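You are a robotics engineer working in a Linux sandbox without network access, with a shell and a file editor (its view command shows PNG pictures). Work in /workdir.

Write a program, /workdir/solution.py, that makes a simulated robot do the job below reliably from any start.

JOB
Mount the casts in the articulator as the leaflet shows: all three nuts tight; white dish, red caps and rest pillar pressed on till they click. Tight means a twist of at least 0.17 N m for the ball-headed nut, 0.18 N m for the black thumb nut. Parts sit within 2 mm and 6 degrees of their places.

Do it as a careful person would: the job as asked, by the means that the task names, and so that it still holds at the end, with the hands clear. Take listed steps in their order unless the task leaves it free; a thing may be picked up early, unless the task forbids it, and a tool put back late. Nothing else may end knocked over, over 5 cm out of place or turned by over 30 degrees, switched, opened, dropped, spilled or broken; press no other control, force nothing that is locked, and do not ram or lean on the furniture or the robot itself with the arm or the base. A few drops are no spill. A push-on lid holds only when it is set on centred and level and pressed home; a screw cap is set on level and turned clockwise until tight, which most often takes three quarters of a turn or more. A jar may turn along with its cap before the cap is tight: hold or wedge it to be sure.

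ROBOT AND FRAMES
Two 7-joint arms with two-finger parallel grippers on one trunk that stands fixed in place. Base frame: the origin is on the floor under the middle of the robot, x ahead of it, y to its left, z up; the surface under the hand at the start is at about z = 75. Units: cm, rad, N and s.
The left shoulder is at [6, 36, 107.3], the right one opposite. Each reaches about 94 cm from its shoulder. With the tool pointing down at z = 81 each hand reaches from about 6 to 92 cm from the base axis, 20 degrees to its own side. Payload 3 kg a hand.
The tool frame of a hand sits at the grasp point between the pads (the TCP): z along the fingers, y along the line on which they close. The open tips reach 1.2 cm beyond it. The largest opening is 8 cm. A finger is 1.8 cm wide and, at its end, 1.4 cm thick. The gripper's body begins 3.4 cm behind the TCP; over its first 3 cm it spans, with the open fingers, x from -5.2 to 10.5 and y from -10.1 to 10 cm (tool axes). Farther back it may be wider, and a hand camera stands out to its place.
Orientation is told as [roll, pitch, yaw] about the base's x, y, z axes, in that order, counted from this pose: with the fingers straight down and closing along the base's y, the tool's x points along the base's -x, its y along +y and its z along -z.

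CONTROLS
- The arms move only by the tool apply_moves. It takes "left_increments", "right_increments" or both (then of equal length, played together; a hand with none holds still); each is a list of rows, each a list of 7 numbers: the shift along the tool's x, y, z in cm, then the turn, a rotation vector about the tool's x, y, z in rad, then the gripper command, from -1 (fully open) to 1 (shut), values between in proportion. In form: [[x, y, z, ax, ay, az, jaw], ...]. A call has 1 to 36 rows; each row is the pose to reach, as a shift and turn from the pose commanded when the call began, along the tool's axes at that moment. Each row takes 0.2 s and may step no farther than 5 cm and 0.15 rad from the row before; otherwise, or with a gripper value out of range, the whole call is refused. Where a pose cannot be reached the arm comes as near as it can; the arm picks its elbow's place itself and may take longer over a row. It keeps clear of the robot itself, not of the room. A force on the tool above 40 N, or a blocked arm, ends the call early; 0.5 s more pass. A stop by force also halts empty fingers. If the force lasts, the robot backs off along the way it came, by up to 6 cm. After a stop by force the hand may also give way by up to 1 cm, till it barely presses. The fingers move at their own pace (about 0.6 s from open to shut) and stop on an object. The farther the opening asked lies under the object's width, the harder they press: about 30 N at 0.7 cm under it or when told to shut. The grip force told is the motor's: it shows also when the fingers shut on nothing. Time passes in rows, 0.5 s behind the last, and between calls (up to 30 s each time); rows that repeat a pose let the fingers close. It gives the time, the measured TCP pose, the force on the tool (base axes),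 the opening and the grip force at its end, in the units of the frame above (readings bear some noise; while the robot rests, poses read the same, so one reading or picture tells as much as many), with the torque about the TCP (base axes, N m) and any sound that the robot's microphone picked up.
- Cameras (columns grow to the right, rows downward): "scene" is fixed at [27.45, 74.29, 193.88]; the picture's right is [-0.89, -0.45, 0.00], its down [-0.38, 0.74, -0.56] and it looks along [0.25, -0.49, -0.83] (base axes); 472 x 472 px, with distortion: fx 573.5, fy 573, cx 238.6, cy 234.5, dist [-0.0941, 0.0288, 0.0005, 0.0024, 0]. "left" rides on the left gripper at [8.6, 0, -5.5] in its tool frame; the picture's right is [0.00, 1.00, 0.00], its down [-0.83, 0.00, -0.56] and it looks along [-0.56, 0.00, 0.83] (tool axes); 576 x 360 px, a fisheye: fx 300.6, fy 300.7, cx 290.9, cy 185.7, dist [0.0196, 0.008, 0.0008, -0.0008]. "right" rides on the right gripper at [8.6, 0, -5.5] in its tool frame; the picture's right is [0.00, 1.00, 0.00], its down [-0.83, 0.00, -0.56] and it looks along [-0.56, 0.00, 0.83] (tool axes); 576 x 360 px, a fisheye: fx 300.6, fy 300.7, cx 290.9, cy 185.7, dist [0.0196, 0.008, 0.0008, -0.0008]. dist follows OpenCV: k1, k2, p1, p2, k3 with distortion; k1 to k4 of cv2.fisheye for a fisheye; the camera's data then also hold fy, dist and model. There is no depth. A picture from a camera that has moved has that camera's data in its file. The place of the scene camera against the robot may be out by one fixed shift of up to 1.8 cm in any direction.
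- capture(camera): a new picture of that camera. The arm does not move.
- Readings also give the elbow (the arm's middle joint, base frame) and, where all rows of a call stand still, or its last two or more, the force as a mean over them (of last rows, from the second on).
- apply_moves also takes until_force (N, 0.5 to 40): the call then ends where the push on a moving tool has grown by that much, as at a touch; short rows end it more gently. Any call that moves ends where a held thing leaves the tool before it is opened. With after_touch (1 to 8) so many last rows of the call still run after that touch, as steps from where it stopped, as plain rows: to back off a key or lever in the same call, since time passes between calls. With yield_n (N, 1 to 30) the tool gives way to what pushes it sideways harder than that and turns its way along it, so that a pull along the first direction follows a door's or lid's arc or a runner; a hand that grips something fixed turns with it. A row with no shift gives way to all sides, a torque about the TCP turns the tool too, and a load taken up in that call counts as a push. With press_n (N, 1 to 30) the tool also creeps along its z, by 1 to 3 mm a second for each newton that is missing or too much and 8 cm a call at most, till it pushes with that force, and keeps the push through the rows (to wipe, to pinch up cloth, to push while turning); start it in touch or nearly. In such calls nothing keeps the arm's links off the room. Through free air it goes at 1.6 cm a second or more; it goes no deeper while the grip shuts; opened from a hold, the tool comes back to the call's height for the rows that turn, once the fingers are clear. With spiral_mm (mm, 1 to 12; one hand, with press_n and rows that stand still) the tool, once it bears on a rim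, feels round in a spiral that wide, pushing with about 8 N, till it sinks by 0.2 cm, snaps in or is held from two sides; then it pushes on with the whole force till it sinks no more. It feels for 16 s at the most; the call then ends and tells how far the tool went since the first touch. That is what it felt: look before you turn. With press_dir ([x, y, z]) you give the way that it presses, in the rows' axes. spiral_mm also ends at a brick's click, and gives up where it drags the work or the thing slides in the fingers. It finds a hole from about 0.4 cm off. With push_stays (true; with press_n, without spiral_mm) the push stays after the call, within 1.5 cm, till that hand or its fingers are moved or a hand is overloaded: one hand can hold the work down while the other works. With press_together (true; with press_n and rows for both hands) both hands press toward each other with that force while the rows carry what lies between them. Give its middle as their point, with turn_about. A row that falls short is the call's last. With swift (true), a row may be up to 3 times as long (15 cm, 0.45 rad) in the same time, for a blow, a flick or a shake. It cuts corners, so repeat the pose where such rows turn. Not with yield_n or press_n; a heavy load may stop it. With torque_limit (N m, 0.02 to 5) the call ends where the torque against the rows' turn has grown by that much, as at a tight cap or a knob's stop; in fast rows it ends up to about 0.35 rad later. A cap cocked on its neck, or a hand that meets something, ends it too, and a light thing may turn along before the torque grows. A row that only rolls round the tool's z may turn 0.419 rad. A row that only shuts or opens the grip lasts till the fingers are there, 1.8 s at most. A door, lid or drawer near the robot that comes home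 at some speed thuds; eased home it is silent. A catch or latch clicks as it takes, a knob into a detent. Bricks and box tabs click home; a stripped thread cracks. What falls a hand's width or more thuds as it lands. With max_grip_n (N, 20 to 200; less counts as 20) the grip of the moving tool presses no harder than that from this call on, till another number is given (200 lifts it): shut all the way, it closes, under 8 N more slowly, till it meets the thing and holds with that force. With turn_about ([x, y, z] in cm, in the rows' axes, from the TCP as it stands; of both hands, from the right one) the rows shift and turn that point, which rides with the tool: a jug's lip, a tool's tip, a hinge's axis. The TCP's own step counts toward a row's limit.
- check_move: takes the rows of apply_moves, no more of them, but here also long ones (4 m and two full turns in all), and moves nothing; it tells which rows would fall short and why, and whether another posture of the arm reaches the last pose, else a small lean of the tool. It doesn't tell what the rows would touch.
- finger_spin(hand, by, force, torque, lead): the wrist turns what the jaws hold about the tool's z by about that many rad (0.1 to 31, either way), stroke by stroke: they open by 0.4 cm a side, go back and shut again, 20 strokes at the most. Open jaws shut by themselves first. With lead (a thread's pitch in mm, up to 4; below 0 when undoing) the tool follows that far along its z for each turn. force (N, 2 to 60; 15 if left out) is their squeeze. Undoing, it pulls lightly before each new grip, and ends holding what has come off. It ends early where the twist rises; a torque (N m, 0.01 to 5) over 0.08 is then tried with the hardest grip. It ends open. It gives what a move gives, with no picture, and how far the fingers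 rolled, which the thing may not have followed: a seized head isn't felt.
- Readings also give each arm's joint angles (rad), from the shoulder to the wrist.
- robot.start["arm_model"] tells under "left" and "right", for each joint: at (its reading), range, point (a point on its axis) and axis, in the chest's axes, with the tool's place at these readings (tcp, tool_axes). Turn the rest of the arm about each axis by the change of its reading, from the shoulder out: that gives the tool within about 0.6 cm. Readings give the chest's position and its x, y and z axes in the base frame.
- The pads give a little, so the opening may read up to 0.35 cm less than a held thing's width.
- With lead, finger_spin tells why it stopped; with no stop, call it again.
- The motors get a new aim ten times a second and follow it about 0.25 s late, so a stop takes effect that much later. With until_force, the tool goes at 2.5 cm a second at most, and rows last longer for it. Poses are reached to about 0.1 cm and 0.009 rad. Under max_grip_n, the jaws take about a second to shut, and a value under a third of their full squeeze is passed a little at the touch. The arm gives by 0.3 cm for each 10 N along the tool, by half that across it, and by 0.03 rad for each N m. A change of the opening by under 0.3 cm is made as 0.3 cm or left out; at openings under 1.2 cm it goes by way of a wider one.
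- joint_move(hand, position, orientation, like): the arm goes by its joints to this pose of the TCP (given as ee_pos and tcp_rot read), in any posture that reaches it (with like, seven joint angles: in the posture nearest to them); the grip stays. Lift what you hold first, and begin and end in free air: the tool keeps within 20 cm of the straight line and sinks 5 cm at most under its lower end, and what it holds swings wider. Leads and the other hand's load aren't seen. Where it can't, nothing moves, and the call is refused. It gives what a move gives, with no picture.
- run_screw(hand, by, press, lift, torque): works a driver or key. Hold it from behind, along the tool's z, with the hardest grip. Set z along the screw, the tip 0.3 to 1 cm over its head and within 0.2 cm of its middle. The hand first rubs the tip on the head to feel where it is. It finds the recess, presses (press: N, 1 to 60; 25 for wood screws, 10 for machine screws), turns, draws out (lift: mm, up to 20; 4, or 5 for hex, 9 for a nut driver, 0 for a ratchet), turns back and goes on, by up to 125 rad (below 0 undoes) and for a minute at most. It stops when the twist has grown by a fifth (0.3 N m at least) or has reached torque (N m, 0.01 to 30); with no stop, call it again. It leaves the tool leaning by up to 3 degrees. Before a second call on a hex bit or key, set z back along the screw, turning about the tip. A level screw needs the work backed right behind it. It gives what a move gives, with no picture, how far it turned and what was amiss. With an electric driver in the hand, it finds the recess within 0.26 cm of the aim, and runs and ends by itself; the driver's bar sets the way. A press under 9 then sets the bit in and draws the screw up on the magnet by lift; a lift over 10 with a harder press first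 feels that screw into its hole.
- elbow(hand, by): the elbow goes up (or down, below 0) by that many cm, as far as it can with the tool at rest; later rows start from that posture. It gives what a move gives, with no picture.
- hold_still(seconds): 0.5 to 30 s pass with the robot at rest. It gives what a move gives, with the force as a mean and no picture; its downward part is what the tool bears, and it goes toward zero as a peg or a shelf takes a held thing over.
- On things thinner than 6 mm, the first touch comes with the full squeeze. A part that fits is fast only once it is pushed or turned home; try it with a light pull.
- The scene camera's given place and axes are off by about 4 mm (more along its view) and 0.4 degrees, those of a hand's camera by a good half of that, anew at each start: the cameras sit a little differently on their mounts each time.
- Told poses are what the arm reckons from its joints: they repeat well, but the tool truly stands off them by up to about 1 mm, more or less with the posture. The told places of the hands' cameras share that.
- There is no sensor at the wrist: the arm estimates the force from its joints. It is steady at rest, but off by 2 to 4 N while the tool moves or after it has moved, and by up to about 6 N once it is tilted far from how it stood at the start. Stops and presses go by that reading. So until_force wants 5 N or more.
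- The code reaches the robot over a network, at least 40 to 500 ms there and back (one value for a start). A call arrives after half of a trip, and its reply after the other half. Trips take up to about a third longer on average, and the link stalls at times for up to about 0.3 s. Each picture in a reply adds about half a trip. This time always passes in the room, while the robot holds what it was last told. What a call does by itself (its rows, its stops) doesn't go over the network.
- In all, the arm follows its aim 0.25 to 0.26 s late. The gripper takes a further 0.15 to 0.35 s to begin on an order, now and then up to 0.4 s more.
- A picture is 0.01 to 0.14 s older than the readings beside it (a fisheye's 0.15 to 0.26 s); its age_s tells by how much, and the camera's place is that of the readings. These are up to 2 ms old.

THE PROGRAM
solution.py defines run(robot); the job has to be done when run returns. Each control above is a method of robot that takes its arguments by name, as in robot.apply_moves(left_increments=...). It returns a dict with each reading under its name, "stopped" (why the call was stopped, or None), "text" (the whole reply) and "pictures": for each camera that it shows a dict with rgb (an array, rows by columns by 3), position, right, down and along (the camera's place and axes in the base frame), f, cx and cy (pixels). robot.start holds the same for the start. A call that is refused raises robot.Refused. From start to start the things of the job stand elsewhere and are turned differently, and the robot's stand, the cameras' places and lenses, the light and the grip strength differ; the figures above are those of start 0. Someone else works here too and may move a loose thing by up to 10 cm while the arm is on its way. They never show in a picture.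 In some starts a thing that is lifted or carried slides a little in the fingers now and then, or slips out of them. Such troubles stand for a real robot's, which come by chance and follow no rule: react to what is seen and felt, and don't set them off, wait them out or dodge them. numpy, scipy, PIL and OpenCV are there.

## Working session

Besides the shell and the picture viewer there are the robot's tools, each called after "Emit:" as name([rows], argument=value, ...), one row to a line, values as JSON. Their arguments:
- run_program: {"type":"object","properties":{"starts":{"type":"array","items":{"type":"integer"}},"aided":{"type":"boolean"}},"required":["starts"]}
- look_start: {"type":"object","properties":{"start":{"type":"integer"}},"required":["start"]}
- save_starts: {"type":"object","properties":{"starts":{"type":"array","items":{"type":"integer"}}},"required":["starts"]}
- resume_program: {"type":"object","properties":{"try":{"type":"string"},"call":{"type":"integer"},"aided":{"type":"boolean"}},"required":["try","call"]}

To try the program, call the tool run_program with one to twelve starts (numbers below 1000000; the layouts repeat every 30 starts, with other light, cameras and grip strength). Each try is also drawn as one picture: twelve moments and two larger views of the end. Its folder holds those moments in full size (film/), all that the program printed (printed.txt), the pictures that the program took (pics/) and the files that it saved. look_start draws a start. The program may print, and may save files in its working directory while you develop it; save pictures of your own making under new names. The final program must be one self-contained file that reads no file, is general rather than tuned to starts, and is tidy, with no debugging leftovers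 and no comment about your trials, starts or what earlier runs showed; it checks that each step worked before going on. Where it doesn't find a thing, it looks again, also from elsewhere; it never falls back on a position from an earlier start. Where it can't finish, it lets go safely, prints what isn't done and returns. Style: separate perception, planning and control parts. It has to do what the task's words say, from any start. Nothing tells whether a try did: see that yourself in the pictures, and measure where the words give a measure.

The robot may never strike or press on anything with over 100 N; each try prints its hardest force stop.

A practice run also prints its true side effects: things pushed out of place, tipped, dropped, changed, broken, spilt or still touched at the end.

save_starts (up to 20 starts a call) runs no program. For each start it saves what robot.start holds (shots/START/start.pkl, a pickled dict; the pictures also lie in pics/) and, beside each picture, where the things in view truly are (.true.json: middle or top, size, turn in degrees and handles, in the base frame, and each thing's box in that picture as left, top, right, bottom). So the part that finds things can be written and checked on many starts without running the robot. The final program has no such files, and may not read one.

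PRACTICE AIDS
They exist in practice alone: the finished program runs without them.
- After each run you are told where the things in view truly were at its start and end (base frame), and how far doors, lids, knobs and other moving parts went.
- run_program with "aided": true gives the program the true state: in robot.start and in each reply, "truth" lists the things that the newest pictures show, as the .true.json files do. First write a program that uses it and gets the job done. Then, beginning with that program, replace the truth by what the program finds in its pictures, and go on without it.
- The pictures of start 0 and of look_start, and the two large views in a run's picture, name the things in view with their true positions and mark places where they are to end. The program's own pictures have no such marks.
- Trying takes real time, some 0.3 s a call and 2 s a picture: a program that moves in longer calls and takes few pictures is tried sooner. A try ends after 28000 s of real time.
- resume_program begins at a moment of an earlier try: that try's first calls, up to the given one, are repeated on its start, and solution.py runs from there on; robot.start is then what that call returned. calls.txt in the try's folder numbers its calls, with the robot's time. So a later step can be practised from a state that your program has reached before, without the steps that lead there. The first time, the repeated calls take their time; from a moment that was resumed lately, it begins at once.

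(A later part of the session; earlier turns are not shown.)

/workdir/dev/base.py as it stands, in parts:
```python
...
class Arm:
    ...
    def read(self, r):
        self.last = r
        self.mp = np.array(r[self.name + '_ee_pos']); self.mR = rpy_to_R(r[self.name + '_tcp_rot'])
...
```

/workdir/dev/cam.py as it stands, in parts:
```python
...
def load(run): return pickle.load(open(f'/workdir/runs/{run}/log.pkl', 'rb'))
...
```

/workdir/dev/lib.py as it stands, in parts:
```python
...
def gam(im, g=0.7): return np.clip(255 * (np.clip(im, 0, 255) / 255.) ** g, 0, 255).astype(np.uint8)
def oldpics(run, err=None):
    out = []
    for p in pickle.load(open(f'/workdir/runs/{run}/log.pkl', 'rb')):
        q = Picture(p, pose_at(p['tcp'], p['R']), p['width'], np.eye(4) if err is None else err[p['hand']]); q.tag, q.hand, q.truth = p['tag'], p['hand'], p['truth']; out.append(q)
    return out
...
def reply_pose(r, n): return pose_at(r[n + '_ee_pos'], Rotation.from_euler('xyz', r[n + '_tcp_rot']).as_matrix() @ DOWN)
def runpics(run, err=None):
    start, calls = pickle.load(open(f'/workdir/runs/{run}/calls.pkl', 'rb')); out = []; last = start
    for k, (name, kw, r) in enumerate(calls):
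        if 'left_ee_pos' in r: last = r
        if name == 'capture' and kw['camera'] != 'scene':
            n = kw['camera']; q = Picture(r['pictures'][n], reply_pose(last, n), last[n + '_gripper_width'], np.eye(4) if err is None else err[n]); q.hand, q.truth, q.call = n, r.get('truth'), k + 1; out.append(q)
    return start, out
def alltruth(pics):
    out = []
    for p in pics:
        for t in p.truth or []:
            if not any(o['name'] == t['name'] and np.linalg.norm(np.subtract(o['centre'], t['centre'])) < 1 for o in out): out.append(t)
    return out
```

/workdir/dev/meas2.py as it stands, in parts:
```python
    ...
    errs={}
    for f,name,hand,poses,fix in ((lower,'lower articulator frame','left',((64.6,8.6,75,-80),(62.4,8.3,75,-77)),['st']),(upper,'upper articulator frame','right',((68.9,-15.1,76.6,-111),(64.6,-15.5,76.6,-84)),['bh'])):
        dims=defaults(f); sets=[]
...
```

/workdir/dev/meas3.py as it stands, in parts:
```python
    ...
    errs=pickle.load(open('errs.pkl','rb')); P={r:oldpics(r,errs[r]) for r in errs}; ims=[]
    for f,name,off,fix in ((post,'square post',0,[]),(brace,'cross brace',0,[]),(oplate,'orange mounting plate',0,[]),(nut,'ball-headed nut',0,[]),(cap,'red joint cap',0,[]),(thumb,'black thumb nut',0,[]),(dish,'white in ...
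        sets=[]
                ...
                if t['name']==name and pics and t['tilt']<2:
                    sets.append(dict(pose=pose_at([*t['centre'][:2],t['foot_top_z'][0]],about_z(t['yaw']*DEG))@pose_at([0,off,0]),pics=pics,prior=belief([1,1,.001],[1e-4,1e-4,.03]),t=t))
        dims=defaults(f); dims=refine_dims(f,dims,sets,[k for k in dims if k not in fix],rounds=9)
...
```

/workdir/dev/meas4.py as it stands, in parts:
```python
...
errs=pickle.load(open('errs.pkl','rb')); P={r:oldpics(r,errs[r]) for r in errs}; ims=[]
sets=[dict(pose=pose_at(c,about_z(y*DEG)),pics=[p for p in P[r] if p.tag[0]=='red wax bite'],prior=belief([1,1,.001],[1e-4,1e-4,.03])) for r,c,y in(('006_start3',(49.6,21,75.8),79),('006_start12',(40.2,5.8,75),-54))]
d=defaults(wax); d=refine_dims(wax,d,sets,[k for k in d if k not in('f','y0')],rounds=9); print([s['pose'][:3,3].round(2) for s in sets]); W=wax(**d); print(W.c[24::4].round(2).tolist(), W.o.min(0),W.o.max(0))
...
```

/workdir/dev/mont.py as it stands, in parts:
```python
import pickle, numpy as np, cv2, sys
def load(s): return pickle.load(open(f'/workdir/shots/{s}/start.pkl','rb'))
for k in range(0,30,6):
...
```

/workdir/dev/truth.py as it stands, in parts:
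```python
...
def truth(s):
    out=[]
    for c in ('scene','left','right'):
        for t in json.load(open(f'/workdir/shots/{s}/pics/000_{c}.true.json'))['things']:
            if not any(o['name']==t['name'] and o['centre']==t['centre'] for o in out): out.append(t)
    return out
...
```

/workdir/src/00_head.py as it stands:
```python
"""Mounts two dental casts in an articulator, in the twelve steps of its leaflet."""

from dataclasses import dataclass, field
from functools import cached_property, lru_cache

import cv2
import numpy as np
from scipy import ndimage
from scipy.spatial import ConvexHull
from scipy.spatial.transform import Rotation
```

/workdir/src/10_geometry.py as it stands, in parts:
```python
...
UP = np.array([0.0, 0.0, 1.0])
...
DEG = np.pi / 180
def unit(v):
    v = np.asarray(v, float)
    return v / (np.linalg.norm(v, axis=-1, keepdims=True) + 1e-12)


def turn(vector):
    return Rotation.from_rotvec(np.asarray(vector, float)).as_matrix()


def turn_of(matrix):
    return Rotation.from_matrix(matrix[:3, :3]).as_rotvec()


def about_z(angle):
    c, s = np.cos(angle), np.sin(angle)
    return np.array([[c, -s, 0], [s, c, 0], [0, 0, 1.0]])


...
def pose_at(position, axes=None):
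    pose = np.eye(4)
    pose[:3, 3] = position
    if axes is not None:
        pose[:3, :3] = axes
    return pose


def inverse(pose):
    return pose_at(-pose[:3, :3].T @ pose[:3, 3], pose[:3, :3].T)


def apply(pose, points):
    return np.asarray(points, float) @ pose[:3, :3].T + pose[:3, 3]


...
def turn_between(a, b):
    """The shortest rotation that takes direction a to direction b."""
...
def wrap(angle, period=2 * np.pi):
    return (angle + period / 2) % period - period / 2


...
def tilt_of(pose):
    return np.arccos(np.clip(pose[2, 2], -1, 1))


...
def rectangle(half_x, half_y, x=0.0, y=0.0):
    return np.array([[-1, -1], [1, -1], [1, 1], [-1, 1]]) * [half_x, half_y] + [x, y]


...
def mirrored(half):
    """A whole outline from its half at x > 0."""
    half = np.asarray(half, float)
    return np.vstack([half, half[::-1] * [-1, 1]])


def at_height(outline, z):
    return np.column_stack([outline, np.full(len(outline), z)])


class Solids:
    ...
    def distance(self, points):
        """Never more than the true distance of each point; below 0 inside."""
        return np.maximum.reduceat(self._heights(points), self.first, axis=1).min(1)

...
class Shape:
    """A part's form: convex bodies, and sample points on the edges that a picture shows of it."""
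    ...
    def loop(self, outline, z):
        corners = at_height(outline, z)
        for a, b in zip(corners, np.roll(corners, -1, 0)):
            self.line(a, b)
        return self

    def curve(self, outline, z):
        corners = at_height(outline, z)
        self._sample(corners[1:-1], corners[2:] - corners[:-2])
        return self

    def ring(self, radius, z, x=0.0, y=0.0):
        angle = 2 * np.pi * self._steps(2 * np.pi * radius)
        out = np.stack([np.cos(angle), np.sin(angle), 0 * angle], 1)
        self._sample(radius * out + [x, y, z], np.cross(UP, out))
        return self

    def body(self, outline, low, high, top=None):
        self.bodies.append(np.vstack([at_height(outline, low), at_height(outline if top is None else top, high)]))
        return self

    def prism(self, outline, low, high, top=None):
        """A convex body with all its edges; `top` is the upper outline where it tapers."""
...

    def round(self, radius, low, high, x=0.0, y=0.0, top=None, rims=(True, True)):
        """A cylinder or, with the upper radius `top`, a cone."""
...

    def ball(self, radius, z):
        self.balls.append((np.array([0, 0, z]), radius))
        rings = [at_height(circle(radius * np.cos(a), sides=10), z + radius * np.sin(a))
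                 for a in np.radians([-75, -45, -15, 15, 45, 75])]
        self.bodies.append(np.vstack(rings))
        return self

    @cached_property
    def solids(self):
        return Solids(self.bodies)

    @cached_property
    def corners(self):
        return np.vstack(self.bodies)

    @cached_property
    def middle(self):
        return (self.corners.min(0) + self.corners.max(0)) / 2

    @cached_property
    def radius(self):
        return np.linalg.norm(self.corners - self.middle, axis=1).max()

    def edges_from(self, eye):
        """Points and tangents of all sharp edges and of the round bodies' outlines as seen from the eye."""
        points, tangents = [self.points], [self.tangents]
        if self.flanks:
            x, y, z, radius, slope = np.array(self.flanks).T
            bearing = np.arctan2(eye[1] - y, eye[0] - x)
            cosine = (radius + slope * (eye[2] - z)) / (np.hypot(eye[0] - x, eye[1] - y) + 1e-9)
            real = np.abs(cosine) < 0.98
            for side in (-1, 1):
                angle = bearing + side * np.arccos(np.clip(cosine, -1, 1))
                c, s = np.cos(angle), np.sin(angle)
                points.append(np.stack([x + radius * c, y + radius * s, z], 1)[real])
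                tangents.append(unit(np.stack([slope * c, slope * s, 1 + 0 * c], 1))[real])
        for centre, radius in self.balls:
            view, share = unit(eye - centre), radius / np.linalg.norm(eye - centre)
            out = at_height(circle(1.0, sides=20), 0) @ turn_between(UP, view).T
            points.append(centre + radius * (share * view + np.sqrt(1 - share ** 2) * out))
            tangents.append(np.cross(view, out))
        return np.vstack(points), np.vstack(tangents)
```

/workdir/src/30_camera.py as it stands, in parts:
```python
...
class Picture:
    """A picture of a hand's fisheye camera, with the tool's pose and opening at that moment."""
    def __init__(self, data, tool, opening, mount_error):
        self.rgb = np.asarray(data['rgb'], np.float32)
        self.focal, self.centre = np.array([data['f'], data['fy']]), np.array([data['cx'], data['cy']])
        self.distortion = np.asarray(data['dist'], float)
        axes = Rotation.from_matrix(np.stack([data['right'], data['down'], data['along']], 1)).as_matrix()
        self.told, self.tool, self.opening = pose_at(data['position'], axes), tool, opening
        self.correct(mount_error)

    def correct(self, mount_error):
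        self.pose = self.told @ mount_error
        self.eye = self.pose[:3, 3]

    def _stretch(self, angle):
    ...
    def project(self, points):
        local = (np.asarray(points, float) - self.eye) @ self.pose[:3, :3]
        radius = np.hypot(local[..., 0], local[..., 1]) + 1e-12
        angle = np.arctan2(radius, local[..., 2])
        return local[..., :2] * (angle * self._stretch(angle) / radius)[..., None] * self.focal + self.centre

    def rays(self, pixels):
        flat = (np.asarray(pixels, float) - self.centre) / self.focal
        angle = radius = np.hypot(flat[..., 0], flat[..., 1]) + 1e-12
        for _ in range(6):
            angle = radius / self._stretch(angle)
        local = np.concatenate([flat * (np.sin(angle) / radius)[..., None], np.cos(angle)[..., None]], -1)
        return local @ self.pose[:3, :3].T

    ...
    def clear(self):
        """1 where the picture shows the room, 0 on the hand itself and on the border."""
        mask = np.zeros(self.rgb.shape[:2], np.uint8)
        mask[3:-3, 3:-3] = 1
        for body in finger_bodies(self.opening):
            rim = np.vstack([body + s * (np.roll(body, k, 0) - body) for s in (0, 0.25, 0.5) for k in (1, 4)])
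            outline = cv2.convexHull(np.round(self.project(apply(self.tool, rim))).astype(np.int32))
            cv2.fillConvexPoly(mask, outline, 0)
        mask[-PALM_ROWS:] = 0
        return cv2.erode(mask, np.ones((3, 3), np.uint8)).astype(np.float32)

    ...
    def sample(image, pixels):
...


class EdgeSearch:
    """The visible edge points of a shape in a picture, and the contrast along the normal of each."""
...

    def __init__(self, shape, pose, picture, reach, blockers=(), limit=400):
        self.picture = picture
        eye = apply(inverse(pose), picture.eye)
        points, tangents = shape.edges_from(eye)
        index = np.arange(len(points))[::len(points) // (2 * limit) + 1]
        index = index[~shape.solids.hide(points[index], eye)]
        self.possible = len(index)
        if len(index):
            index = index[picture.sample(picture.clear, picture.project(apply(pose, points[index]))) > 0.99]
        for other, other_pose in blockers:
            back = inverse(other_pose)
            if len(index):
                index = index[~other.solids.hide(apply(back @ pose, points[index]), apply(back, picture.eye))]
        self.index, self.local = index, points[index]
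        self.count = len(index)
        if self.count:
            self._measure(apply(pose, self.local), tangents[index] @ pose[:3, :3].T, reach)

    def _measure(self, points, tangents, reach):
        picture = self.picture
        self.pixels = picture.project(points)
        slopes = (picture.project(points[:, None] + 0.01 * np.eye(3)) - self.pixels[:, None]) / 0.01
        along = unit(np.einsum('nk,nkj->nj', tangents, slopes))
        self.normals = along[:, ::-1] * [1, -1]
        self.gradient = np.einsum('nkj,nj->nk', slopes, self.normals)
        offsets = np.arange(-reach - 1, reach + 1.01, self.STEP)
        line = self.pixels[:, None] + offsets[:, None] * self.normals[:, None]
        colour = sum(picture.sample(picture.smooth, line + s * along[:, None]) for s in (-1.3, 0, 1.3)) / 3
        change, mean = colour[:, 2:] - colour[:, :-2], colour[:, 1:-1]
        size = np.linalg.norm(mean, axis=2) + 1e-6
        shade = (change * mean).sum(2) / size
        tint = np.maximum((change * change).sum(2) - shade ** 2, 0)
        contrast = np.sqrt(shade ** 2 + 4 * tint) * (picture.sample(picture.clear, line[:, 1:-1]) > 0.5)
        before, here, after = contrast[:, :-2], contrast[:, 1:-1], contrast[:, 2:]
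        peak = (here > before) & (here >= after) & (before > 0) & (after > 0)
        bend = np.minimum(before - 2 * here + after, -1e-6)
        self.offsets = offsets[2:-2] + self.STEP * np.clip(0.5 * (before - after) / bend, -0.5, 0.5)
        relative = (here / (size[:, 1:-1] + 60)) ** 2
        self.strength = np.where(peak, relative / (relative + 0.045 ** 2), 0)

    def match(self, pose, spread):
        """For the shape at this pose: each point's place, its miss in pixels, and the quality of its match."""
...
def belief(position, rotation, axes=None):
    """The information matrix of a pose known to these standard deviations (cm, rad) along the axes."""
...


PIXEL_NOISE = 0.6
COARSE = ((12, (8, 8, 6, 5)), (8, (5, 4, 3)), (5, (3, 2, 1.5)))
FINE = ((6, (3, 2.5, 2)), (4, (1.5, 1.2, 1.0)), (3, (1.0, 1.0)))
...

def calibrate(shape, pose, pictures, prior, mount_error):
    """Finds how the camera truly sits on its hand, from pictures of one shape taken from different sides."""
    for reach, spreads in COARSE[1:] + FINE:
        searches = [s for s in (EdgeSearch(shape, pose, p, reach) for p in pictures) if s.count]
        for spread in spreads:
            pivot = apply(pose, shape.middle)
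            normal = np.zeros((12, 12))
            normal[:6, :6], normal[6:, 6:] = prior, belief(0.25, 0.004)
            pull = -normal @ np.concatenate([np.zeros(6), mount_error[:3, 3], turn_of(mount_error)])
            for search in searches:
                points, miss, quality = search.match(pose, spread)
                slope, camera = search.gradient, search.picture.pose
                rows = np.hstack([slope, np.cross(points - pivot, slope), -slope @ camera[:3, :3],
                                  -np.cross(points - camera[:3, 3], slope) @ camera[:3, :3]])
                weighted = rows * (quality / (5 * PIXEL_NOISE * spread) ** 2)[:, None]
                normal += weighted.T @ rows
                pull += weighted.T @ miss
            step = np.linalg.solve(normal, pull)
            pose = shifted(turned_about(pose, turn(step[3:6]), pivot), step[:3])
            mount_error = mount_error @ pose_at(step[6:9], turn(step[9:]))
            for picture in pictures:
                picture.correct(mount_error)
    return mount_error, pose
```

View /workdir/view/a.png

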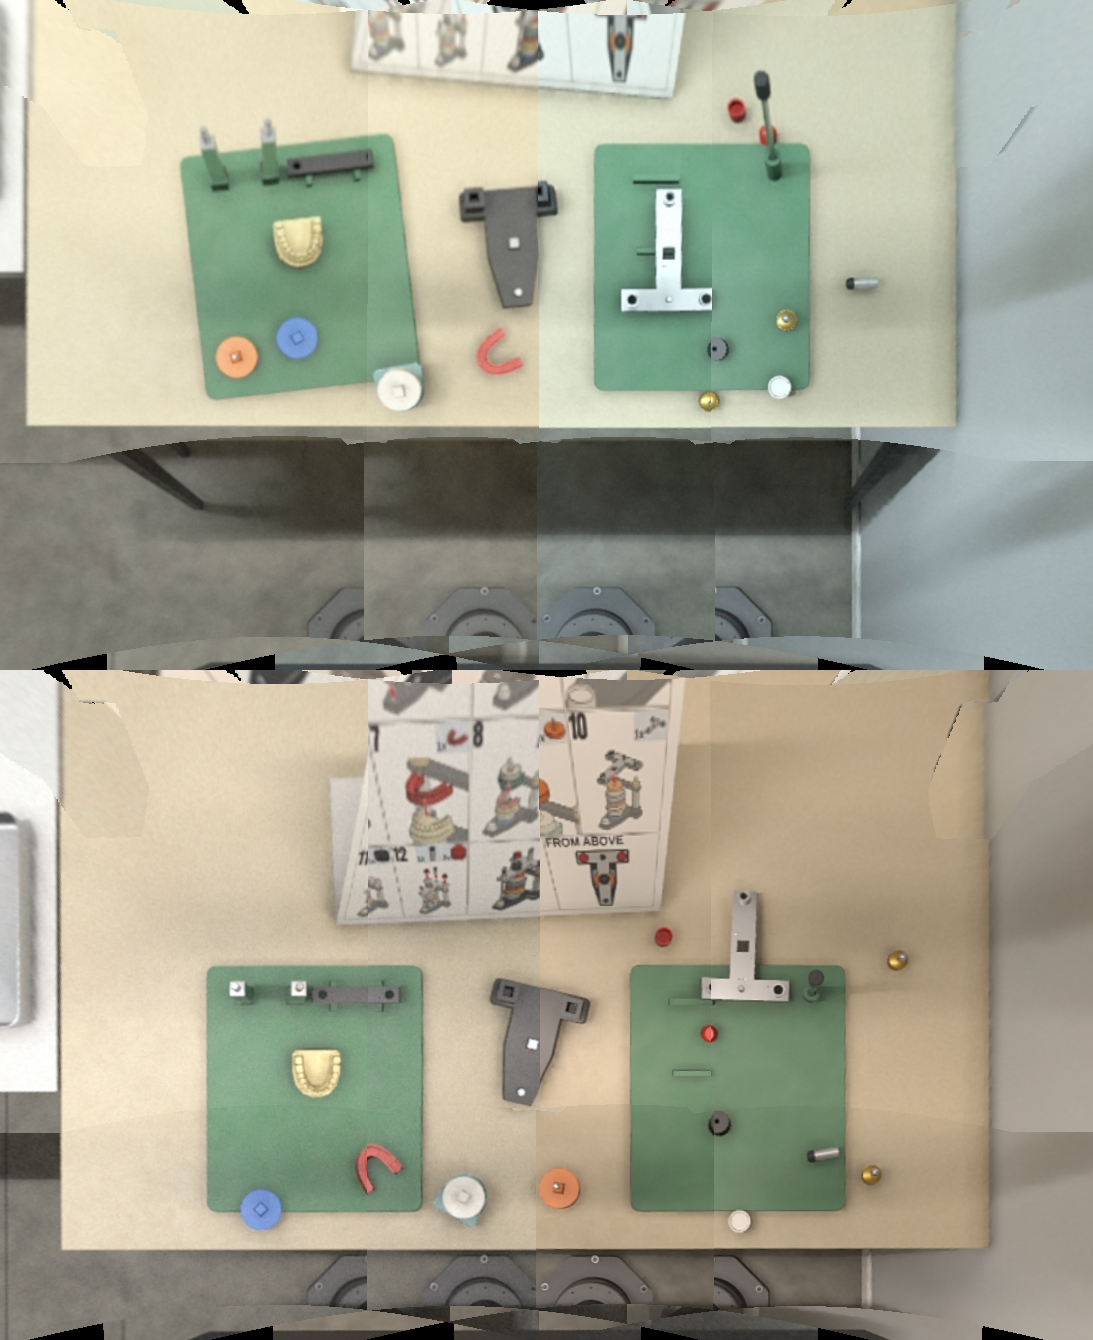

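```bash
cd /workdir; cat > src/20_parts.py <<'E'


# =============================================================================
# The parts. Each has its origin in the middle of its underside, as mounted:
# z up, y toward the articulator's hinge.
# =============================================================================

HINGE_X, HINGE_Y, NOSE_Y = 4.6, 5.6, -6.2
CAST_BASE = mirrored([(0.6, -3.15), (1.6, -2.75), (2.52, -1.72), (2.9, -0.15), (2.9, 2.2), (2.5, 2.55)])
ARCH = [(0.0, -1.82), (0.85, -1.56), (1.48, -0.93), (1.89, -0.12), (2.12, 0.75), (2.23, 1.64), (2.26, 2.54)]


def arch(offset, count):
    """Points of the dental arch's middle line, moved outward by the offset."""
    knots = np.vstack([np.array(ARCH[:0:-1]) * [-1, 1], ARCH])
    line = CubicSpline(np.linspace(0, 1, len(knots)), knots)
    share = np.linspace(0, 1, count)
    return line(share) + offset * unit(line(share, 1))[:, ::-1] * [1, -1]


def with_arch(shape, inner, outer, low, high):
    inside, outside = arch(inner, 9), arch(outer, 9)
    for k in range(8):
        shape.body(np.vstack([inside[k:k + 2], outside[k:k + 2]]), low, high)
    return shape


def with_key(shape, low, half=0.7):
    return shape.prism(rectangle(half, half), low, low + 0.62, rectangle(0.54, 0.54))


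def lower_frame():
    half = [(1.8, -7.78), (3.3, -1.0), (3.3, 3.92), (5.8, 3.92), (6.22, 4.1), (6.4, 4.52), (6.4, 6.71),
            (6.22, 7.13), (5.8, 7.31)]
    shape = Shape().loop(mirrored(half), 0.3).loop(mirrored(half), 1.5)
    shape.body(mirrored(half[:3]), 0.0, 1.5).body(mirrored(half[3:]), 0.0, 1.5)
    for x in (-HINGE_X, HINGE_X):
        shape.prism(rectangle(1.2, 1.2, x, HINGE_Y), 1.5, 3.1).loop(rectangle(0.62, 0.62, x, HINGE_Y), 3.1)
    return shape.prism(rectangle(0.65, 0.65), 1.5, 2.2, rectangle(0.545, 0.545)).round(0.42, 1.5, 2.2, 0, NOSE_Y)


def upper_frame():
    half = [(1.51, -7.4), (1.51, 4.27), (5.9, 4.27), (5.9, 6.9)]
    shape = Shape().loop(mirrored(half), 0.0).loop(mirrored(half), 1.0).loop(rectangle(0.75, 0.75), 1.0)
    shape.body(mirrored(half[:2]), 0.0, 1.0).body(mirrored(half[2:]), 0.0, 1.0)
    for x in (-HINGE_X, HINGE_X):
        shape.round(0.845, 1.0, 1.45, x, HINGE_Y).ring(0.6, 1.45, x, HINGE_Y)
    return shape.round(0.8, 1.0, 2.0, 0, NOSE_Y).ring(0.37, 2.0, 0, NOSE_Y).round(0.4, 1.0, 1.66, 0, HINGE_Y)


def wax_bite():
    shape = with_arch(Shape(), -0.683, 0.683, 0.0, 1.1)
    for side in (-1, 1):
        wall = arch(side * 0.683, 49)
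        shape.curve(wall, 0.0).curve(wall, 1.1).curve(arch(side * 0.477, 49), 1.1)
        for end in wall[[0, -1]]:
            shape.line([*end, 0.0], [*end, 1.1])
    return shape


def yellow_cast():
    shape = Shape().round(2.5, 0.0, 1.27, rims=(True, False)).prism(CAST_BASE, 1.27, 2.11)
    return with_arch(shape, -0.5, 0.5, 2.11, 3.7)


def blue_cast():
    shape = with_key(Shape().prism(CAST_BASE, 1.58, 2.43).round(2.5, 2.43, 3.75), 3.75, 0.72)
    return with_arch(shape, -0.5, 0.5, 0.0, 1.58)


@dataclass(frozen=True)
class Grip:
    """Where the pads may hold a part: the point between them, and the ways they close (none: all round)."""
    point: tuple
    width: float
    bearings: tuple = ()


@dataclass(frozen=True, eq=False)
class Kind:
    name: str
    shape: Shape
    colours: tuple
    grips: tuple
    symmetry: int = 1           # equal positions in a turn about z; 0 for a round part
    reversible: bool = False    # fits either way up
    slender: bool = False       # stands only in a holder

    @cached_property
    def rests(self):
        """The poses in which the part lies stable on the level z = 0, the upright one first."""
        corners, weight = self.shape.corners, self.shape.centroid
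        hull, found = ConvexHull(corners), [pose_at([0, 0, 0])]
        for plane in np.unique(hull.equations.round(3), axis=0):
            axes = turn_between(unit(plane[:3]), -UP)
            points = (corners - weight) @ axes.T
            height = -points[:, 2].min()
            margin = -ConvexHull(points[points[:, 2] < 0.03 - height, :2], qhull_options='QJ').equations[:, 2].max()
            if margin > 0.04 * height and not any(self.alike(axes[2], rest[2, :3]) for rest in found):
                found.append(pose_at(UP * height - axes @ weight, axes))
        return found

    def alike(self, a, b):
        """Whether two directions in the part's axes are the same, but for its symmetry."""
        if self.reversible:
            a, b = (v * [1, -1, -1] if v[2] < 0 else v for v in (a, b))
        twist = wrap(np.arctan2(a[1], a[0]) - np.arctan2(b[1], b[0]), 2 * np.pi / self.symmetry) if self.symmetry else 0
        return np.hypot(np.arccos(np.clip(a[2], -1, 1)) - np.arccos(np.clip(b[2], -1, 1)),
                        twist * np.hypot(a[0], a[1])) < 12 * DEG


ACROSS, LENGTHWISE = (0.0, np.pi), (np.pi / 2, -np.pi / 2)

LOWER = Kind('lower frame', lower_frame(), ('dark',), (Grip((0, 1.6, 1.0), 6.6, ACROSS),))
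DISH = Kind('white dish', Shape(0.12).round(1.4, 0, 1.4).ring(1.24, 1.4), ('white',), (Grip((0, 0, 0.8), 2.8),), 0)
POST = Kind('post', Shape().prism(rectangle(0.57, 0.57), 0, 1.5).prism(rectangle(0.8, 0.8), 1.5, 6.85)
            .round(0.39, 6.85, 8.55), ('metal', 'white'), (Grip((0, 0, 6.0), 1.6, ACROSS + LENGTHWISE),), 4, slender=True)
BRACE = Kind('brace', Shape().prism(rectangle(5.83, 1.0), 0, 0.78).ring(0.545, 0.78, HINGE_X).ring(0.545, 0.78, -HINGE_X),
             ('dark',), (Grip((0, 0, 0.4), 2.0, LENGTHWISE),), 2, reversible=True)
NUT = Kind('ball-headed nut', Shape(0.12).round(1.22, 0, 1.02).round(0.29, 1.02, 2.0, rims=(True, False)).ball(0.526, 2.357),
           ('brass',), (Grip((0, 0, 0.55), 2.44),), 0)
BLUE_PLATE = Kind('blue plate', with_key(Shape().round(2.6, 0, 1.0), 1.0), ('blue',), (Grip((0, 0, 0.55), 5.2),), 4)
YELLOW_CAST = Kind('yellow cast', yellow_cast(), ('yellow',), (Grip((0, 0.7, 1.7), 5.8, ACROSS),))
WAX = Kind('wax bite', wax_bite(), ('red',), (Grip((0, 1.4, 0.6), 5.8, ACROSS),))
BLUE_CAST = Kind('blue cast', blue_cast(), ('white', 'teal'), (Grip((0, 0.7, 2.1), 5.8, ACROSS), Grip((0, 0, 3.2), 5.0)))
ORANGE_PLATE = Kind('orange plate', with_key(Shape().round(2.6, 0, 1.0), 1.0).round(0.29, 1.62, 2.85), ('orange',),
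                    (Grip((0, 0, 0.55), 5.2),), 4)
UPPER = Kind('upper frame', upper_frame(), ('metal', 'white'), (Grip((0, 1.9, 0.55), 3.0, ACROSS),))
PIN = Kind('pin', Shape(0.15).round(0.33, 0, 11.1, rims=(False, False)).round(0.68, 11.1, 12.5), ('dark', 'metal'),
           (Grip((0, 0, 11.8), 1.36),), 0, slender=True)
THUMB_NUT = Kind('thumb nut', Shape(0.12).round(1.475, 0, 1.28).ring(0.31, 1.28), ('dark',), (Grip((0, 0, 0.7), 2.95),), 0,
                 reversible=True)
CAP = Kind('red cap', Shape(0.12).round(1.12, 0, 1.09, rims=(True, False)).round(1.12, 1.09, 1.4, top=0.91, rims=(False, True))
           .ring(0.88, 0), ('red',), (Grip((0, 0, 0.65), 2.25),), 0)
PILLAR = Kind('rest pillar', Shape(0.12).round(0.68, 0, 3.0).round(0.7, 3.0, 3.55, rims=(False, False))
              .round(0.7, 3.55, 3.9, top=0.49, rims=(False, True)).ring(0.5, 0), ('metal', 'white', 'dark'),
              (Grip((0, 0, 2.9), 1.38), Grip((0, 0, 2.2), 1.38)), 0)


# The robot's hand, in the tool's axes.

PALM_ROWS = 12          # rows of a hand camera's picture that its own palm fills


def finger_bodies(opening):
    """The fingers as convex bodies."""
    bodies = []
    for side in (-1, 1):
        def band(inner, outer, half_x):
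            return rectangle(half_x, (outer - inner) / 2, 0, side * (opening + inner + outer) / 2)
        pad, wrist = band(0, 1.5, 0.92), band(1.2, 3.2, 1.1)
        for (lower, low), (upper, high) in (((pad, 1.27), (pad, -0.55)), ((band(0.8, 1.6, 0.92), -0.3), (wrist, -2.3)),
                                            ((wrist, -2.3), (wrist, -3.6))):
            bodies.append(np.vstack([at_height(lower, low), at_height(upper, high)]))
    return bodies


def finger_marks(opening):
    """Those edges of the pads that the hand's own camera sees well."""
    shape = Shape(0.1).body(rectangle(0.1, 0.1), -9.0, -8.9)
    x, near, far = 0.735, -0.566, 1.14
    for a, b in (((x, 0.1, near), (x, 1.076, near)), ((x, 0.1, far), (x, 1.566, far)), ((x, 1.076, near), (x, 1.076, far)),
                 ((-x, 0.1, near), (-x, 0.876, near)), ((x, 1.566, far), (x, 1.566, 0)), ((-x, 0.805, near), (x, 0.805, near)),
                 ((-x, -0.02, near), (-x, -0.02, 0.034)), ((-x, -0.02, far), (-x, -0.02, 0.64)),
                 ((-x, -0.02, far), (-0.25, -0.02, far)), ((0.25, -0.02, far), (x, -0.02, far))):
        for side in (-1, 1):
            shape.line(*((np.array(p) + [0, opening / 2, 0]) * [1, side, 1] for p in (a, b)))
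    return shape
E
python3 - <<'E'
import re
p='/workdir/src/00_head.py'; s=open(p).read()
s=s.replace("from scipy.spatial import ConvexHull","from scipy.interpolate import CubicSpline\nfrom scipy.spatial import ConvexHull")
open(p,'w').write(s)
p='/workdir/src/10_geometry.py'; s=open(p).read()
s=s.replace('''    def edges_from(self, eye):''','''    @cached_property
    def filling(self):
        """Points spread evenly through the bodies."""
        low, high = self.corners.min(0), self.corners.max(0)
        points = np.random.default_rng(0).uniform(low, high, (6000, 3))
        return points[self.solids.distance(points) < 0]

    @cached_property
    def centroid(self):
        hulls = [ConvexHull(body) for body in self.bodies]
        return np.average([hull.points[hull.vertices].mean(0) for hull in hulls], 0, [hull.volume for hull in hulls])

    def edges_from(self, eye):''')
open(p,'w').write(s.rstrip('\n')+'\n')
E
cd dev; python3 - <<'E'
from lib import *
for k in [v for v in list(globals().values()) if isinstance(v,Kind)]:
    print(k.name,k.shape.centroid.round(2),len(k.shape.filling),[ (round(tilt_of(r)/DEG)) for r in k.rests])
E
```

```text
lower frame [-0.    1.62  0.91] 1851 [0, 90, 90, 175, 108, 90, 90]
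white dish [-0.  -0.   0.7] 4662 [0, 90, 180]
post [-0.   -0.    3.94] 4533 [0, 90, 180]
brace [0.   0.   0.39] 6000 [0, 90, 90]
ball-headed nut [-0.   -0.    0.74] 1911 [0, 90, 116, 180]
blue plate [-0.    0.    0.54] 3035 [0, 90, 90, 90, 90, 90, 90, 180]
yellow cast [-0.   -0.17  1.6 ] 3251 [0, 90, 74, 107, 119, 90, 67, 90, 123, 62, 60, 90, 90, 118, 180, 60, 62, 123, 90, 62, 116, 90, 107, 74, 90]
wax bite [-0.    0.08  0.55] 2882 [0, 90, 90, 90, 180, 90, 90]
blue cast [-0.   -0.16  2.15] 2856 [0, 90, 105, 73, 61, 90, 112, 90, 117, 57, 162, 119, 90, 90, 62, 162, 180, 119, 162, 117, 57, 90, 117, 64, 90, 73, 105, 90]
orange plate [-0.   -0.    0.56] 1730 [0, 90, 90, 90, 90, 90, 90, 141, 141, 141, 180]
upper frame [0.   1.68 0.55] 1261 [0, 90, 177, 90, 90, 90]
pin [-0.   -0.    7.73] 1481 [0, 88, 180]
thumb nut [-0.    0.    0.64] 4662 [0, 90]
red cap [-0.   -0.    0.68] 4486 [0, 90, 124, 180]
rest pillar [-0.   -0.    1.92] 4378 [0, 90, 180]
```

```bash
cd /workdir/dev; cat >> lib.py <<'E'
NAMES={'ball-headed nut':NUT,'black thumb nut':THUMB_NUT,'blue mounted cast':BLUE_CAST,'blue mounting plate':BLUE_PLATE,'cross brace':BRACE,'incisal pin':PIN,'lower articulator frame':LOWER,'orange mounting plate':ORANGE_PLATE,'red joint cap':CAP,'red wax bite':WAX,'square post':POST,'upper articulator frame':UPPER,'white incisal dish':DISH,'yellow mounted cast':YELLOW_CAST}
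def tkind(t): return NAMES.get(t['name'],PILLAR)
def tpose(t):
    k=tkind(t); R=about_z(t['yaw']*DEG); m=k.shape.middle*[0,1,0] if k is not WAX else np.zeros(3)
    return pose_at(np.array([*t['centre'][:2],t['foot_top_z'][0]])-R@m,R)
def shotpics(s):
    import truth
    st=pickle.load(open(f'/workdir/shots/{s}/start.pkl','rb')); out=[]
    for n in('left','right'):
        p=Picture(st['pictures'][n],reply_pose(st,n),8.0,np.eye(4)); p.hand=n; out.append(p)
    return st,out,truth.truth(s)
E
cat > t2.py <<'E'
from lib import *
import collections
S=collections.defaultdict(list)
sets=[(shotpics(s)[1:]) for s in range(30)]
for r in range(30,36):
    P=runpics(f'008_start{r}')[1]; sets.append((P,alltruth(P)))
tops={LOWER:[(0,2,1.5),(2,0,1.5),(0,-3,1.5)],DISH:[(0,0,1.2),(.4,0,1.2)],POST:[(0,0,6),(0,0,5)],BRACE:[(0,0,.8),(2,0,.8)],NUT:[(.8,0,.8),(-.8,0,.8),(0,.8,.8),(0,-.8,.8)],BLUE_PLATE:[(1.6,0,1),(0,1.6,1)],YELLOW_CAST:[(0,0,2.1),(2,1,3.3),(0,-1.8,3.3)],WAX:[(0,-1.8,.8),(2.1,1,.8)],BLUE_CAST:[(1.6,0,3.75),(0,1.6,3.75)],ORANGE_PLATE:[(1.6,0,1),(0,1.6,1)],UPPER:[(0,2.5,1),(0,-3,1),(2.4,5.6,1)],PIN:[(0,0,11.8)],THUMB_NUT:[(.8,0,1.1),(0,.8,1.1)],CAP:[(0,0,1.1),(.4,0,1.1)]}
f=lambda c:np.stack([np.log((c[...,0]+4)/(c[...,1]+4)),np.log((c[...,2]+4)/(c[...,1]+4)),np.log(c.mean(-1)+4)],-1)
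tabs=[]
for P,T in sets:
    F=[t for t in T if t['name'].startswith('lower')][0]['centre']; row=[]
    for p in P:
        res=.5; X,Y=np.meshgrid(np.arange(F[0]-20,F[0]+14,res),np.arange(F[1]-50,F[1]+50,res),indexing='ij'); uv=p.project(np.stack([X,Y,0*X+75.4],-1)); ok=p.sample(p.clear,uv)>.99; c=f(p.sample(p.rgb,uv))
        g=(c[...,0]<-.2)&(c[...,1]<-.05)&ok; g=ndimage.binary_opening(g,iterations=3); band=ndimage.binary_dilation(g,iterations=8)&~ndimage.binary_dilation(g,iterations=3)&ok
        if band.sum()<200: continue
        tab=np.median(c[band],0); tabs.append(tab); row.append(tab[2].round(2)); S['table']+=list(c[band][::40]-tab); S['mat']+=list(c[g][::80]-tab)
        for t in T:
            k=tkind(t)
            if t['tilt']>6 or k not in tops: continue
            pts=apply(tpose(t),tops[k]); uv=p.project(pts)
            if np.linalg.norm(pts[0]-p.eye)>48: continue
            ok=p.sample(p.clear,uv)>.99; S[k.name]+=list(f(p.sample(p.rgb,uv))[ok]-tab)
    if len(P)>2: print(row)
print('table abs',np.percentile(tabs,[0,10,50,90,100],axis=0).T.round(2).tolist())
for k,v in S.items(): print(k,len(v),np.percentile(v,[3,16,50,84,97],axis=0).T.round(2).tolist())
E
python3 t2.py
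```

```text
[np.float32(5.22), np.float32(5.23), np.float32(5.27), np.float32(5.34), np.float32(5.29), np.float32(5.3), np.float32(5.32), np.float32(5.39)]
[np.float32(5.03), np.float32(5.12), np.float32(5.05), np.float32(5.04), np.float32(5.12), np.float32(5.02), np.float32(5.11), np.float32(5.08)]
[np.float32(5.12), np.float32(5.04), np.float32(5.1), np.float32(5.06), np.float32(5.04), np.float32(5.12), np.float32(5.1), np.float32(5.07)]
[np.float32(5.17), np.float32(5.07), np.float32(5.05), np.float32(5.15), np.float32(4.95), np.float32(5.02), np.float32(4.9), np.float32(5.03)]
[np.float32(5.23), np.float32(5.21), np.float32(5.16), np.float32(5.14), np.float32(5.2), np.float32(5.21), np.float32(5.17), np.float32(5.28)]
[np.float32(5.21), np.float32(5.22), np.float32(5.15), np.float32(5.12), np.float32(5.09), np.float32(4.94), np.float32(5.1), np.float32(5.08)]
table abs [[-0.03, 0.04, 0.08, 0.12, 0.14], [-0.27, -0.24, -0.19, -0.14, -0.12], [4.76, 4.94, 5.11, 5.23, 5.41]]
table 3500 [[-0.4, -0.09, 0.0, 0.01, 0.06], [-0.19, -0.03, -0.0, 0.03, 0.18], [-0.87, -0.36, -0.01, 0.13, 0.23]]
mat 5025 [[-0.49, -0.45, -0.41, -0.37, -0.33], [-0.14, -0.12, -0.09, -0.05, -0.03], [-1.04, -0.65, -0.5, -0.37, -0.28]]
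lower frame 152 [[-0.09, -0.07, -0.06, -0.05, -0.03], [0.14, 0.16, 0.17, 0.19, 0.21], [-0.9, -0.82, -0.72, -0.49, -0.22]]
post 160 [[-0.39, -0.3, -0.12, -0.08, -0.03], [-0.15, -0.11, 0.1, 0.17, 0.2], [-0.73, -0.64, -0.3, 0.0, 0.4]]
brace 77 [[-0.1, -0.08, -0.07, -0.05, -0.03], [0.15, 0.17, 0.18, 0.19, 0.2], [-0.91, -0.86, -0.76, -0.51, -0.26]]
blue plate 46 [[-0.55, -0.53, -0.47, -0.34, -0.28], [0.51, 0.57, 0.65, 0.69, 0.74], [-0.52, -0.24, -0.18, -0.07, -0.0]]
yellow cast 133 [[-0.03, 0.0, 0.01, 0.03, 0.06], [-0.26, -0.19, -0.15, -0.13, -0.1], [-0.31, -0.04, 0.13, 0.2, 0.26]]
wax bite 81 [[0.55, 0.62, 0.7, 0.81, 0.92], [0.06, 0.09, 0.12, 0.13, 0.15], [-0.79, -0.52, -0.33, -0.16, -0.1]]
orange plate 80 [[0.24, 0.32, 0.42, 0.48, 0.54], [-0.63, -0.54, -0.33, -0.19, -0.12], [-0.34, -0.18, -0.07, 0.0, 0.22]]
upper frame 97 [[-0.09, -0.08, -0.08, -0.06, -0.02], [0.13, 0.16, 0.17, 0.18, 0.2], [-0.09, -0.01, 0.13, 0.37, 0.48]]
pin 31 [[-0.14, -0.1, -0.07, -0.05, -0.02], [0.04, 0.08, 0.14, 0.18, 0.19], [-1.74, -1.5, -1.33, -1.0, -0.88]]
ball-headed nut 227 [[-0.08, -0.01, 0.12, 0.16, 0.18], [-0.76, -0.67, -0.51, -0.16, 0.14], [-0.88, -0.72, -0.44, -0.03, 0.22]]
thumb nut 68 [[-0.09, -0.08, -0.06, -0.05, -0.03], [0.13, 0.15, 0.17, 0.19, 0.21], [-1.27, -1.03, -0.84, -0.66, -0.47]]
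white dish 80 [[-0.08, -0.07, -0.06, -0.05, -0.03], [0.12, 0.13, 0.14, 0.15, 0.21], [0.15, 0.21, 0.29, 0.37, 0.4]]
blue cast 51 [[-0.09, -0.06, -0.05, -0.04, -0.03], [0.1, 0.11, 0.12, 0.14, 0.18], [0.15, 0.22, 0.28, 0.38, 0.44]]
red cap 72 [[0.47, 0.65, 0.95, 1.09, 1.15], [0.03, 0.09, 0.12, 0.14, 0.17], [-0.68, -0.51, -0.43, -0.29, -0.08]]
```

```bash
cd /workdir; python3 - <<'E'
p='src/30_camera.py'; s=open(p).read()
s=s.replace('''# =============================================================================
# Perception: pictures, and the fit of a shape's edges to them
# =============================================================================

class Picture:
    """A picture of a hand's fisheye camera, with the tool's pose and opening at that moment."""

    def __init__(self, data, tool, opening, mount_error):''','''

# =============================================================================
# Perception: pictures, and the fit of a shape's edges to them
# =============================================================================

# Mean and spread of each material's tone (log red/green, log blue/green, log brightness), counted from the table's.
TONES = {
    'table': ((0.0, 0.0, -0.05), (0.03, 0.04, 0.3)),
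    'mat': ((-0.41, -0.09, -0.5), (0.06, 0.05, 0.3)),
    'dark': ((-0.065, 0.17, -0.9), (0.04, 0.045, 0.4)),
    'metal': ((-0.075, 0.16, -0.15), (0.04, 0.04, 0.35)),
    'white': ((-0.06, 0.135, 0.27), (0.03, 0.04, 0.17)),
    'teal': ((-0.28, 0.16, -0.25), (0.07, 0.05, 0.3)),
    'blue': ((-0.47, 0.63, -0.25), (0.13, 0.13, 0.35)),
    'yellow': ((0.015, -0.17, 0.05), (0.035, 0.05, 0.25)),
    'brass': ((0.12, -0.55, -0.45), (0.07, 0.17, 0.45)),
    'orange': ((0.43, -0.35, -0.12), (0.1, 0.19, 0.3)),
    'red': ((0.85, 0.11, -0.45), (0.25, 0.08, 0.35)),
}


def tone_of(rgb):
    red, green, blue = np.moveaxis(np.log(rgb + 4), -1, 0)
    return np.stack([red - green, blue - green, np.log(rgb.mean(-1) + 4)], -1)


@dataclass
class Camera:
    """What has been learnt about a hand's camera."""
    mount_error: np.ndarray = field(default_factory=lambda: np.eye(4))
    table_tone: np.ndarray = field(default_factory=lambda: np.array([0.08, -0.19, 5.1]))


class Picture:
    """A picture of a hand's fisheye camera, with the tool's pose and opening at that moment."""

    def __init__(self, data, tool, opening, camera):''')
s=s.replace('''        self.told, self.tool, self.opening = pose_at(data['position'], axes), tool, opening
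        self.correct(mount_error)

    def correct(self, mount_error):
        self.pose = self.told @ mount_error
        self.eye = self.pose[:3, 3]
''','''        self.told, self.tool, self.opening, self.camera = pose_at(data['position'], axes), tool, opening, camera

    @property
    def pose(self):
        return self.told @ self.camera.mount_error

    @property
    def eye(self):
        return self.pose[:3, 3]
''')
s=s.replace('''        local = (np.asarray(points, float) - self.eye) @ self.pose[:3, :3]
''','''        local = apply(inverse(self.pose), points)
''')
a=s.index("    def rays(self"); b=s.index("    @cached_property\n    def clear")
s=s[:a]+'''    def without(self, mask, bodies, pose):
        """The mask with the outlines of the bodies, at this pose, taken out."""
        mask = mask.copy()
        for body in bodies:
            rim = apply(pose, np.vstack([body + s * (np.roll(body, k, 0) - body) for s in (0, 0.25, 0.5) for k in (1, 4)]))
            if apply(inverse(self.pose), rim)[:, 2].min() > 0:
                cv2.fillConvexPoly(mask, cv2.convexHull(np.round(self.project(rim)).astype(np.int32)), 0)
        return cv2.erode(mask, np.ones((3, 3), np.uint8))

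'''+s[b:]
a=s.index("        mask = np.zeros(self.rgb.shape[:2], np.uint8)"); b=s.index("    @cached_property\n    def smooth")
s=s[:a]+'''        mask = np.zeros(self.rgb.shape[:2], np.float32)
        mask[3:-PALM_ROWS, 3:-3] = 1
        return self.without(mask, finger_bodies(self.opening), self.tool)

    @cached_property
    def materials(self):
        """For each material, how likely each pixel shows it."""
        tone = tone_of(self.smooth) - self.camera.table_tone.astype(np.float32)
        odds = {name: (1 + (((tone - np.float32(mean)) / np.float32(spread)) ** 2).sum(2) / 8) ** -5.5 / float(np.prod(spread))
                for name, (mean, spread) in TONES.items()}
        total = sum(odds.values()) + 4
        return {name: (value / total).astype(np.float16) for name, value in odds.items()}

    def share(self, colours):
        return sum(self.materials[name].astype(np.float32) for name in colours)

'''+s[b:]
a=s.index("def calibrate(")
s=s[:a]+'''def calibrate(camera, sights, schedule, part_pose=None):
    """Finds how a camera truly sits on its hand.

    Each sight is a picture and a shape in it: the hand's own fingers or, with `part_pose`, a thing that stands still.
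    Returns the share of the edges that fit.
    """
    for reach, spreads in schedule:
        searches = [EdgeSearch(shape, picture.tool if in_hand else part_pose, picture, reach, everywhere=in_hand)
                    for picture, shape, in_hand in sights]
        for spread in spreads:
            normal, support = np.zeros((12, 12)), []
            normal[:6, :6], normal[6:, 6:] = belief(0.3, 0.01), belief(0.25, 0.003)
            pull = -normal @ np.concatenate([np.zeros(6), camera.mount_error[:3, 3], turn_of(camera.mount_error)])
            for search, (picture, _, in_hand) in zip(searches, sights):
                if search.count:
                    pose = picture.tool if in_hand else part_pose
                    points, miss, quality = search.match(pose, spread)
                    slope, axes = search.gradient, picture.pose[:3, :3]
                    rows = np.hstack([slope, np.cross(points - pose[:3, 3], slope),
                                      -slope @ axes, -np.cross(points - picture.eye, slope) @ axes])
                    rows[:, :6] *= not in_hand
                    weighted = rows * (quality / (5 * PIXEL_NOISE * spread) ** 2)[:, None]
                    normal += weighted.T @ rows
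                    pull += weighted.T @ miss
                    support.append(quality.mean())
            step = np.linalg.solve(normal, pull)
            camera.mount_error = camera.mount_error @ pose_at(step[6:9], turn(step[9:]))
            if part_pose is not None:
                part_pose = pose_at(part_pose[:3, 3] + step[:3], turn(step[3:6]) @ part_pose[:3, :3])
    return np.mean(support)


def calibrate_on_fingers(picture):
    """A first calibration from the open fingers alone, tried from several guesses."""
    camera, results = picture.camera, []
    for shift in itertools.product((-0.25, 0.0, 0.25), repeat=3):
        camera.mount_error = pose_at(shift)
        score = calibrate(camera, [(picture, finger_marks(picture.opening), True)], COARSE[1:] + FINE[1:])
        results.append((score, camera.mount_error))
    camera.mount_error = max(results, key=lambda result: result[0])[1]
'''
s=s.replace("def __init__(self, shape, pose, picture, reach, blockers=(), limit=400):\n        self.picture = picture","def __init__(self, shape, pose, picture, reach, blockers=(), limit=400, everywhere=False):\n        self.picture = picture\n        self.clear = np.ones_like(picture.clear) if everywhere else picture.clear")
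s=s.replace("picture.sample(picture.clear, picture.project(apply(pose, points[index])))","picture.sample(self.clear, picture.project(apply(pose, points[index])))").replace("picture.sample(picture.clear, line[:, 1:-1])","picture.sample(self.clear, line[:, 1:-1])")
open(p,'w').write(s)
p='src/00_head.py'; s=open(p).read(); s=s.replace("from dataclasses","import itertools\nfrom dataclasses"); open(p,'w').write(s.rstrip('\n')+'\n')
p='src/20_parts.py'; s=open(p).read(); s=s.replace("def finger_marks(","@lru_cache(16)\ndef finger_marks("); open(p,'w').write(s)
p='dev/lib.py'; s=open(p).read()
s=s.replace("def oldpics(run, err=None):\n    out = []","def oldpics(run, err=None):\n    out = []; cams = {n: Camera(np.eye(4) if err is None else err[n]) for n in ('left', 'right')}")
s=s.replace("np.eye(4) if err is None else err[p['hand']]","cams[p['hand']]")
s=s.replace("out = []; last = start","out = []; last = start; cams = {n: Camera(np.eye(4) if err is None else err[n]) for n in ('left', 'right')}").replace("last[n + '_gripper_width'], np.eye(4) if err is None else err[n])","last[n + '_gripper_width'], cams[n])").replace("8.0,np.eye(4))","8.0,Camera())")
open(p,'w').write(s)
E
head -5 src/10_geometry.py; cd dev; cat > t3.py <<'E'
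from lib import *
import time
errs=pickle.load(open('errs.pkl','rb')); out=[]; t0=time.time()
for s in range(30):
    for p in shotpics(s)[1]:
        calibrate_on_fingers(p); sc=calibrate(p.camera,[(p,finger_marks(8.0),True)],FINE[1:]); out.append([sc,*p.camera.mount_error[:3,3]])
        if s in(3,12): print(s,p.hand,p.camera.mount_error[:3,3].round(2),errs[f'006_start{s}'][p.hand][:3,3].round(2),(turn_of(errs[f'006_start{s}'][p.hand])/DEG).round(2))
out=np.array(out); print((time.time()-t0)/60,np.sort(out[:,0]).round(2),out.mean(0).round(3),out.std(0).round(3))
E
python3 t3.py
```

```text
# =============================================================================
# Geometry. Lengths are in cm; a pose is a 4 x 4 matrix.
# =============================================================================

UP = np.array([0.0, 0.0, 1.0])
3 left [ 0.22  0.02 -0.35] [ 0.24  0.16 -0.4 ] [-0.07  0.12 -0.02]
3 right [ 0.08 -0.08 -0.25] [ 0.14 -0.03 -0.18] [0.13 0.07 0.05]
12 left [ 0.22 -0.16 -0.03] [ 0.2  -0.16 -0.06] [-0.03  0.11  0.02]
12 right [-0.19  0.11  0.  ] [-0.23  0.17  0.07] [-0.01 -0.1  -0.09]
0.21891833146413167 [0.35 0.37 0.66 0.66 0.66 0.67 0.67 0.7  0.7  0.7  0.71 0.72 0.72 0.72
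 0.72 0.73 0.73 0.73 0.73 0.73 0.73 0.73 0.73 0.74 0.74 0.74 0.74 0.74
 0.74 0.75 0.75 0.75 0.75 0.75 0.75 0.76 0.76 0.76 0.76 0.76 0.76 0.76
 0.77 0.77 0.77 0.77 0.77 0.77 0.78 0.78 0.78 0.78 0.78 0.78 0.78 0.78
 0.79 0.79 0.79 0.79] [ 0.731  0.04  -0.04  -0.037] [0.076 0.142 0.123 0.286]
```

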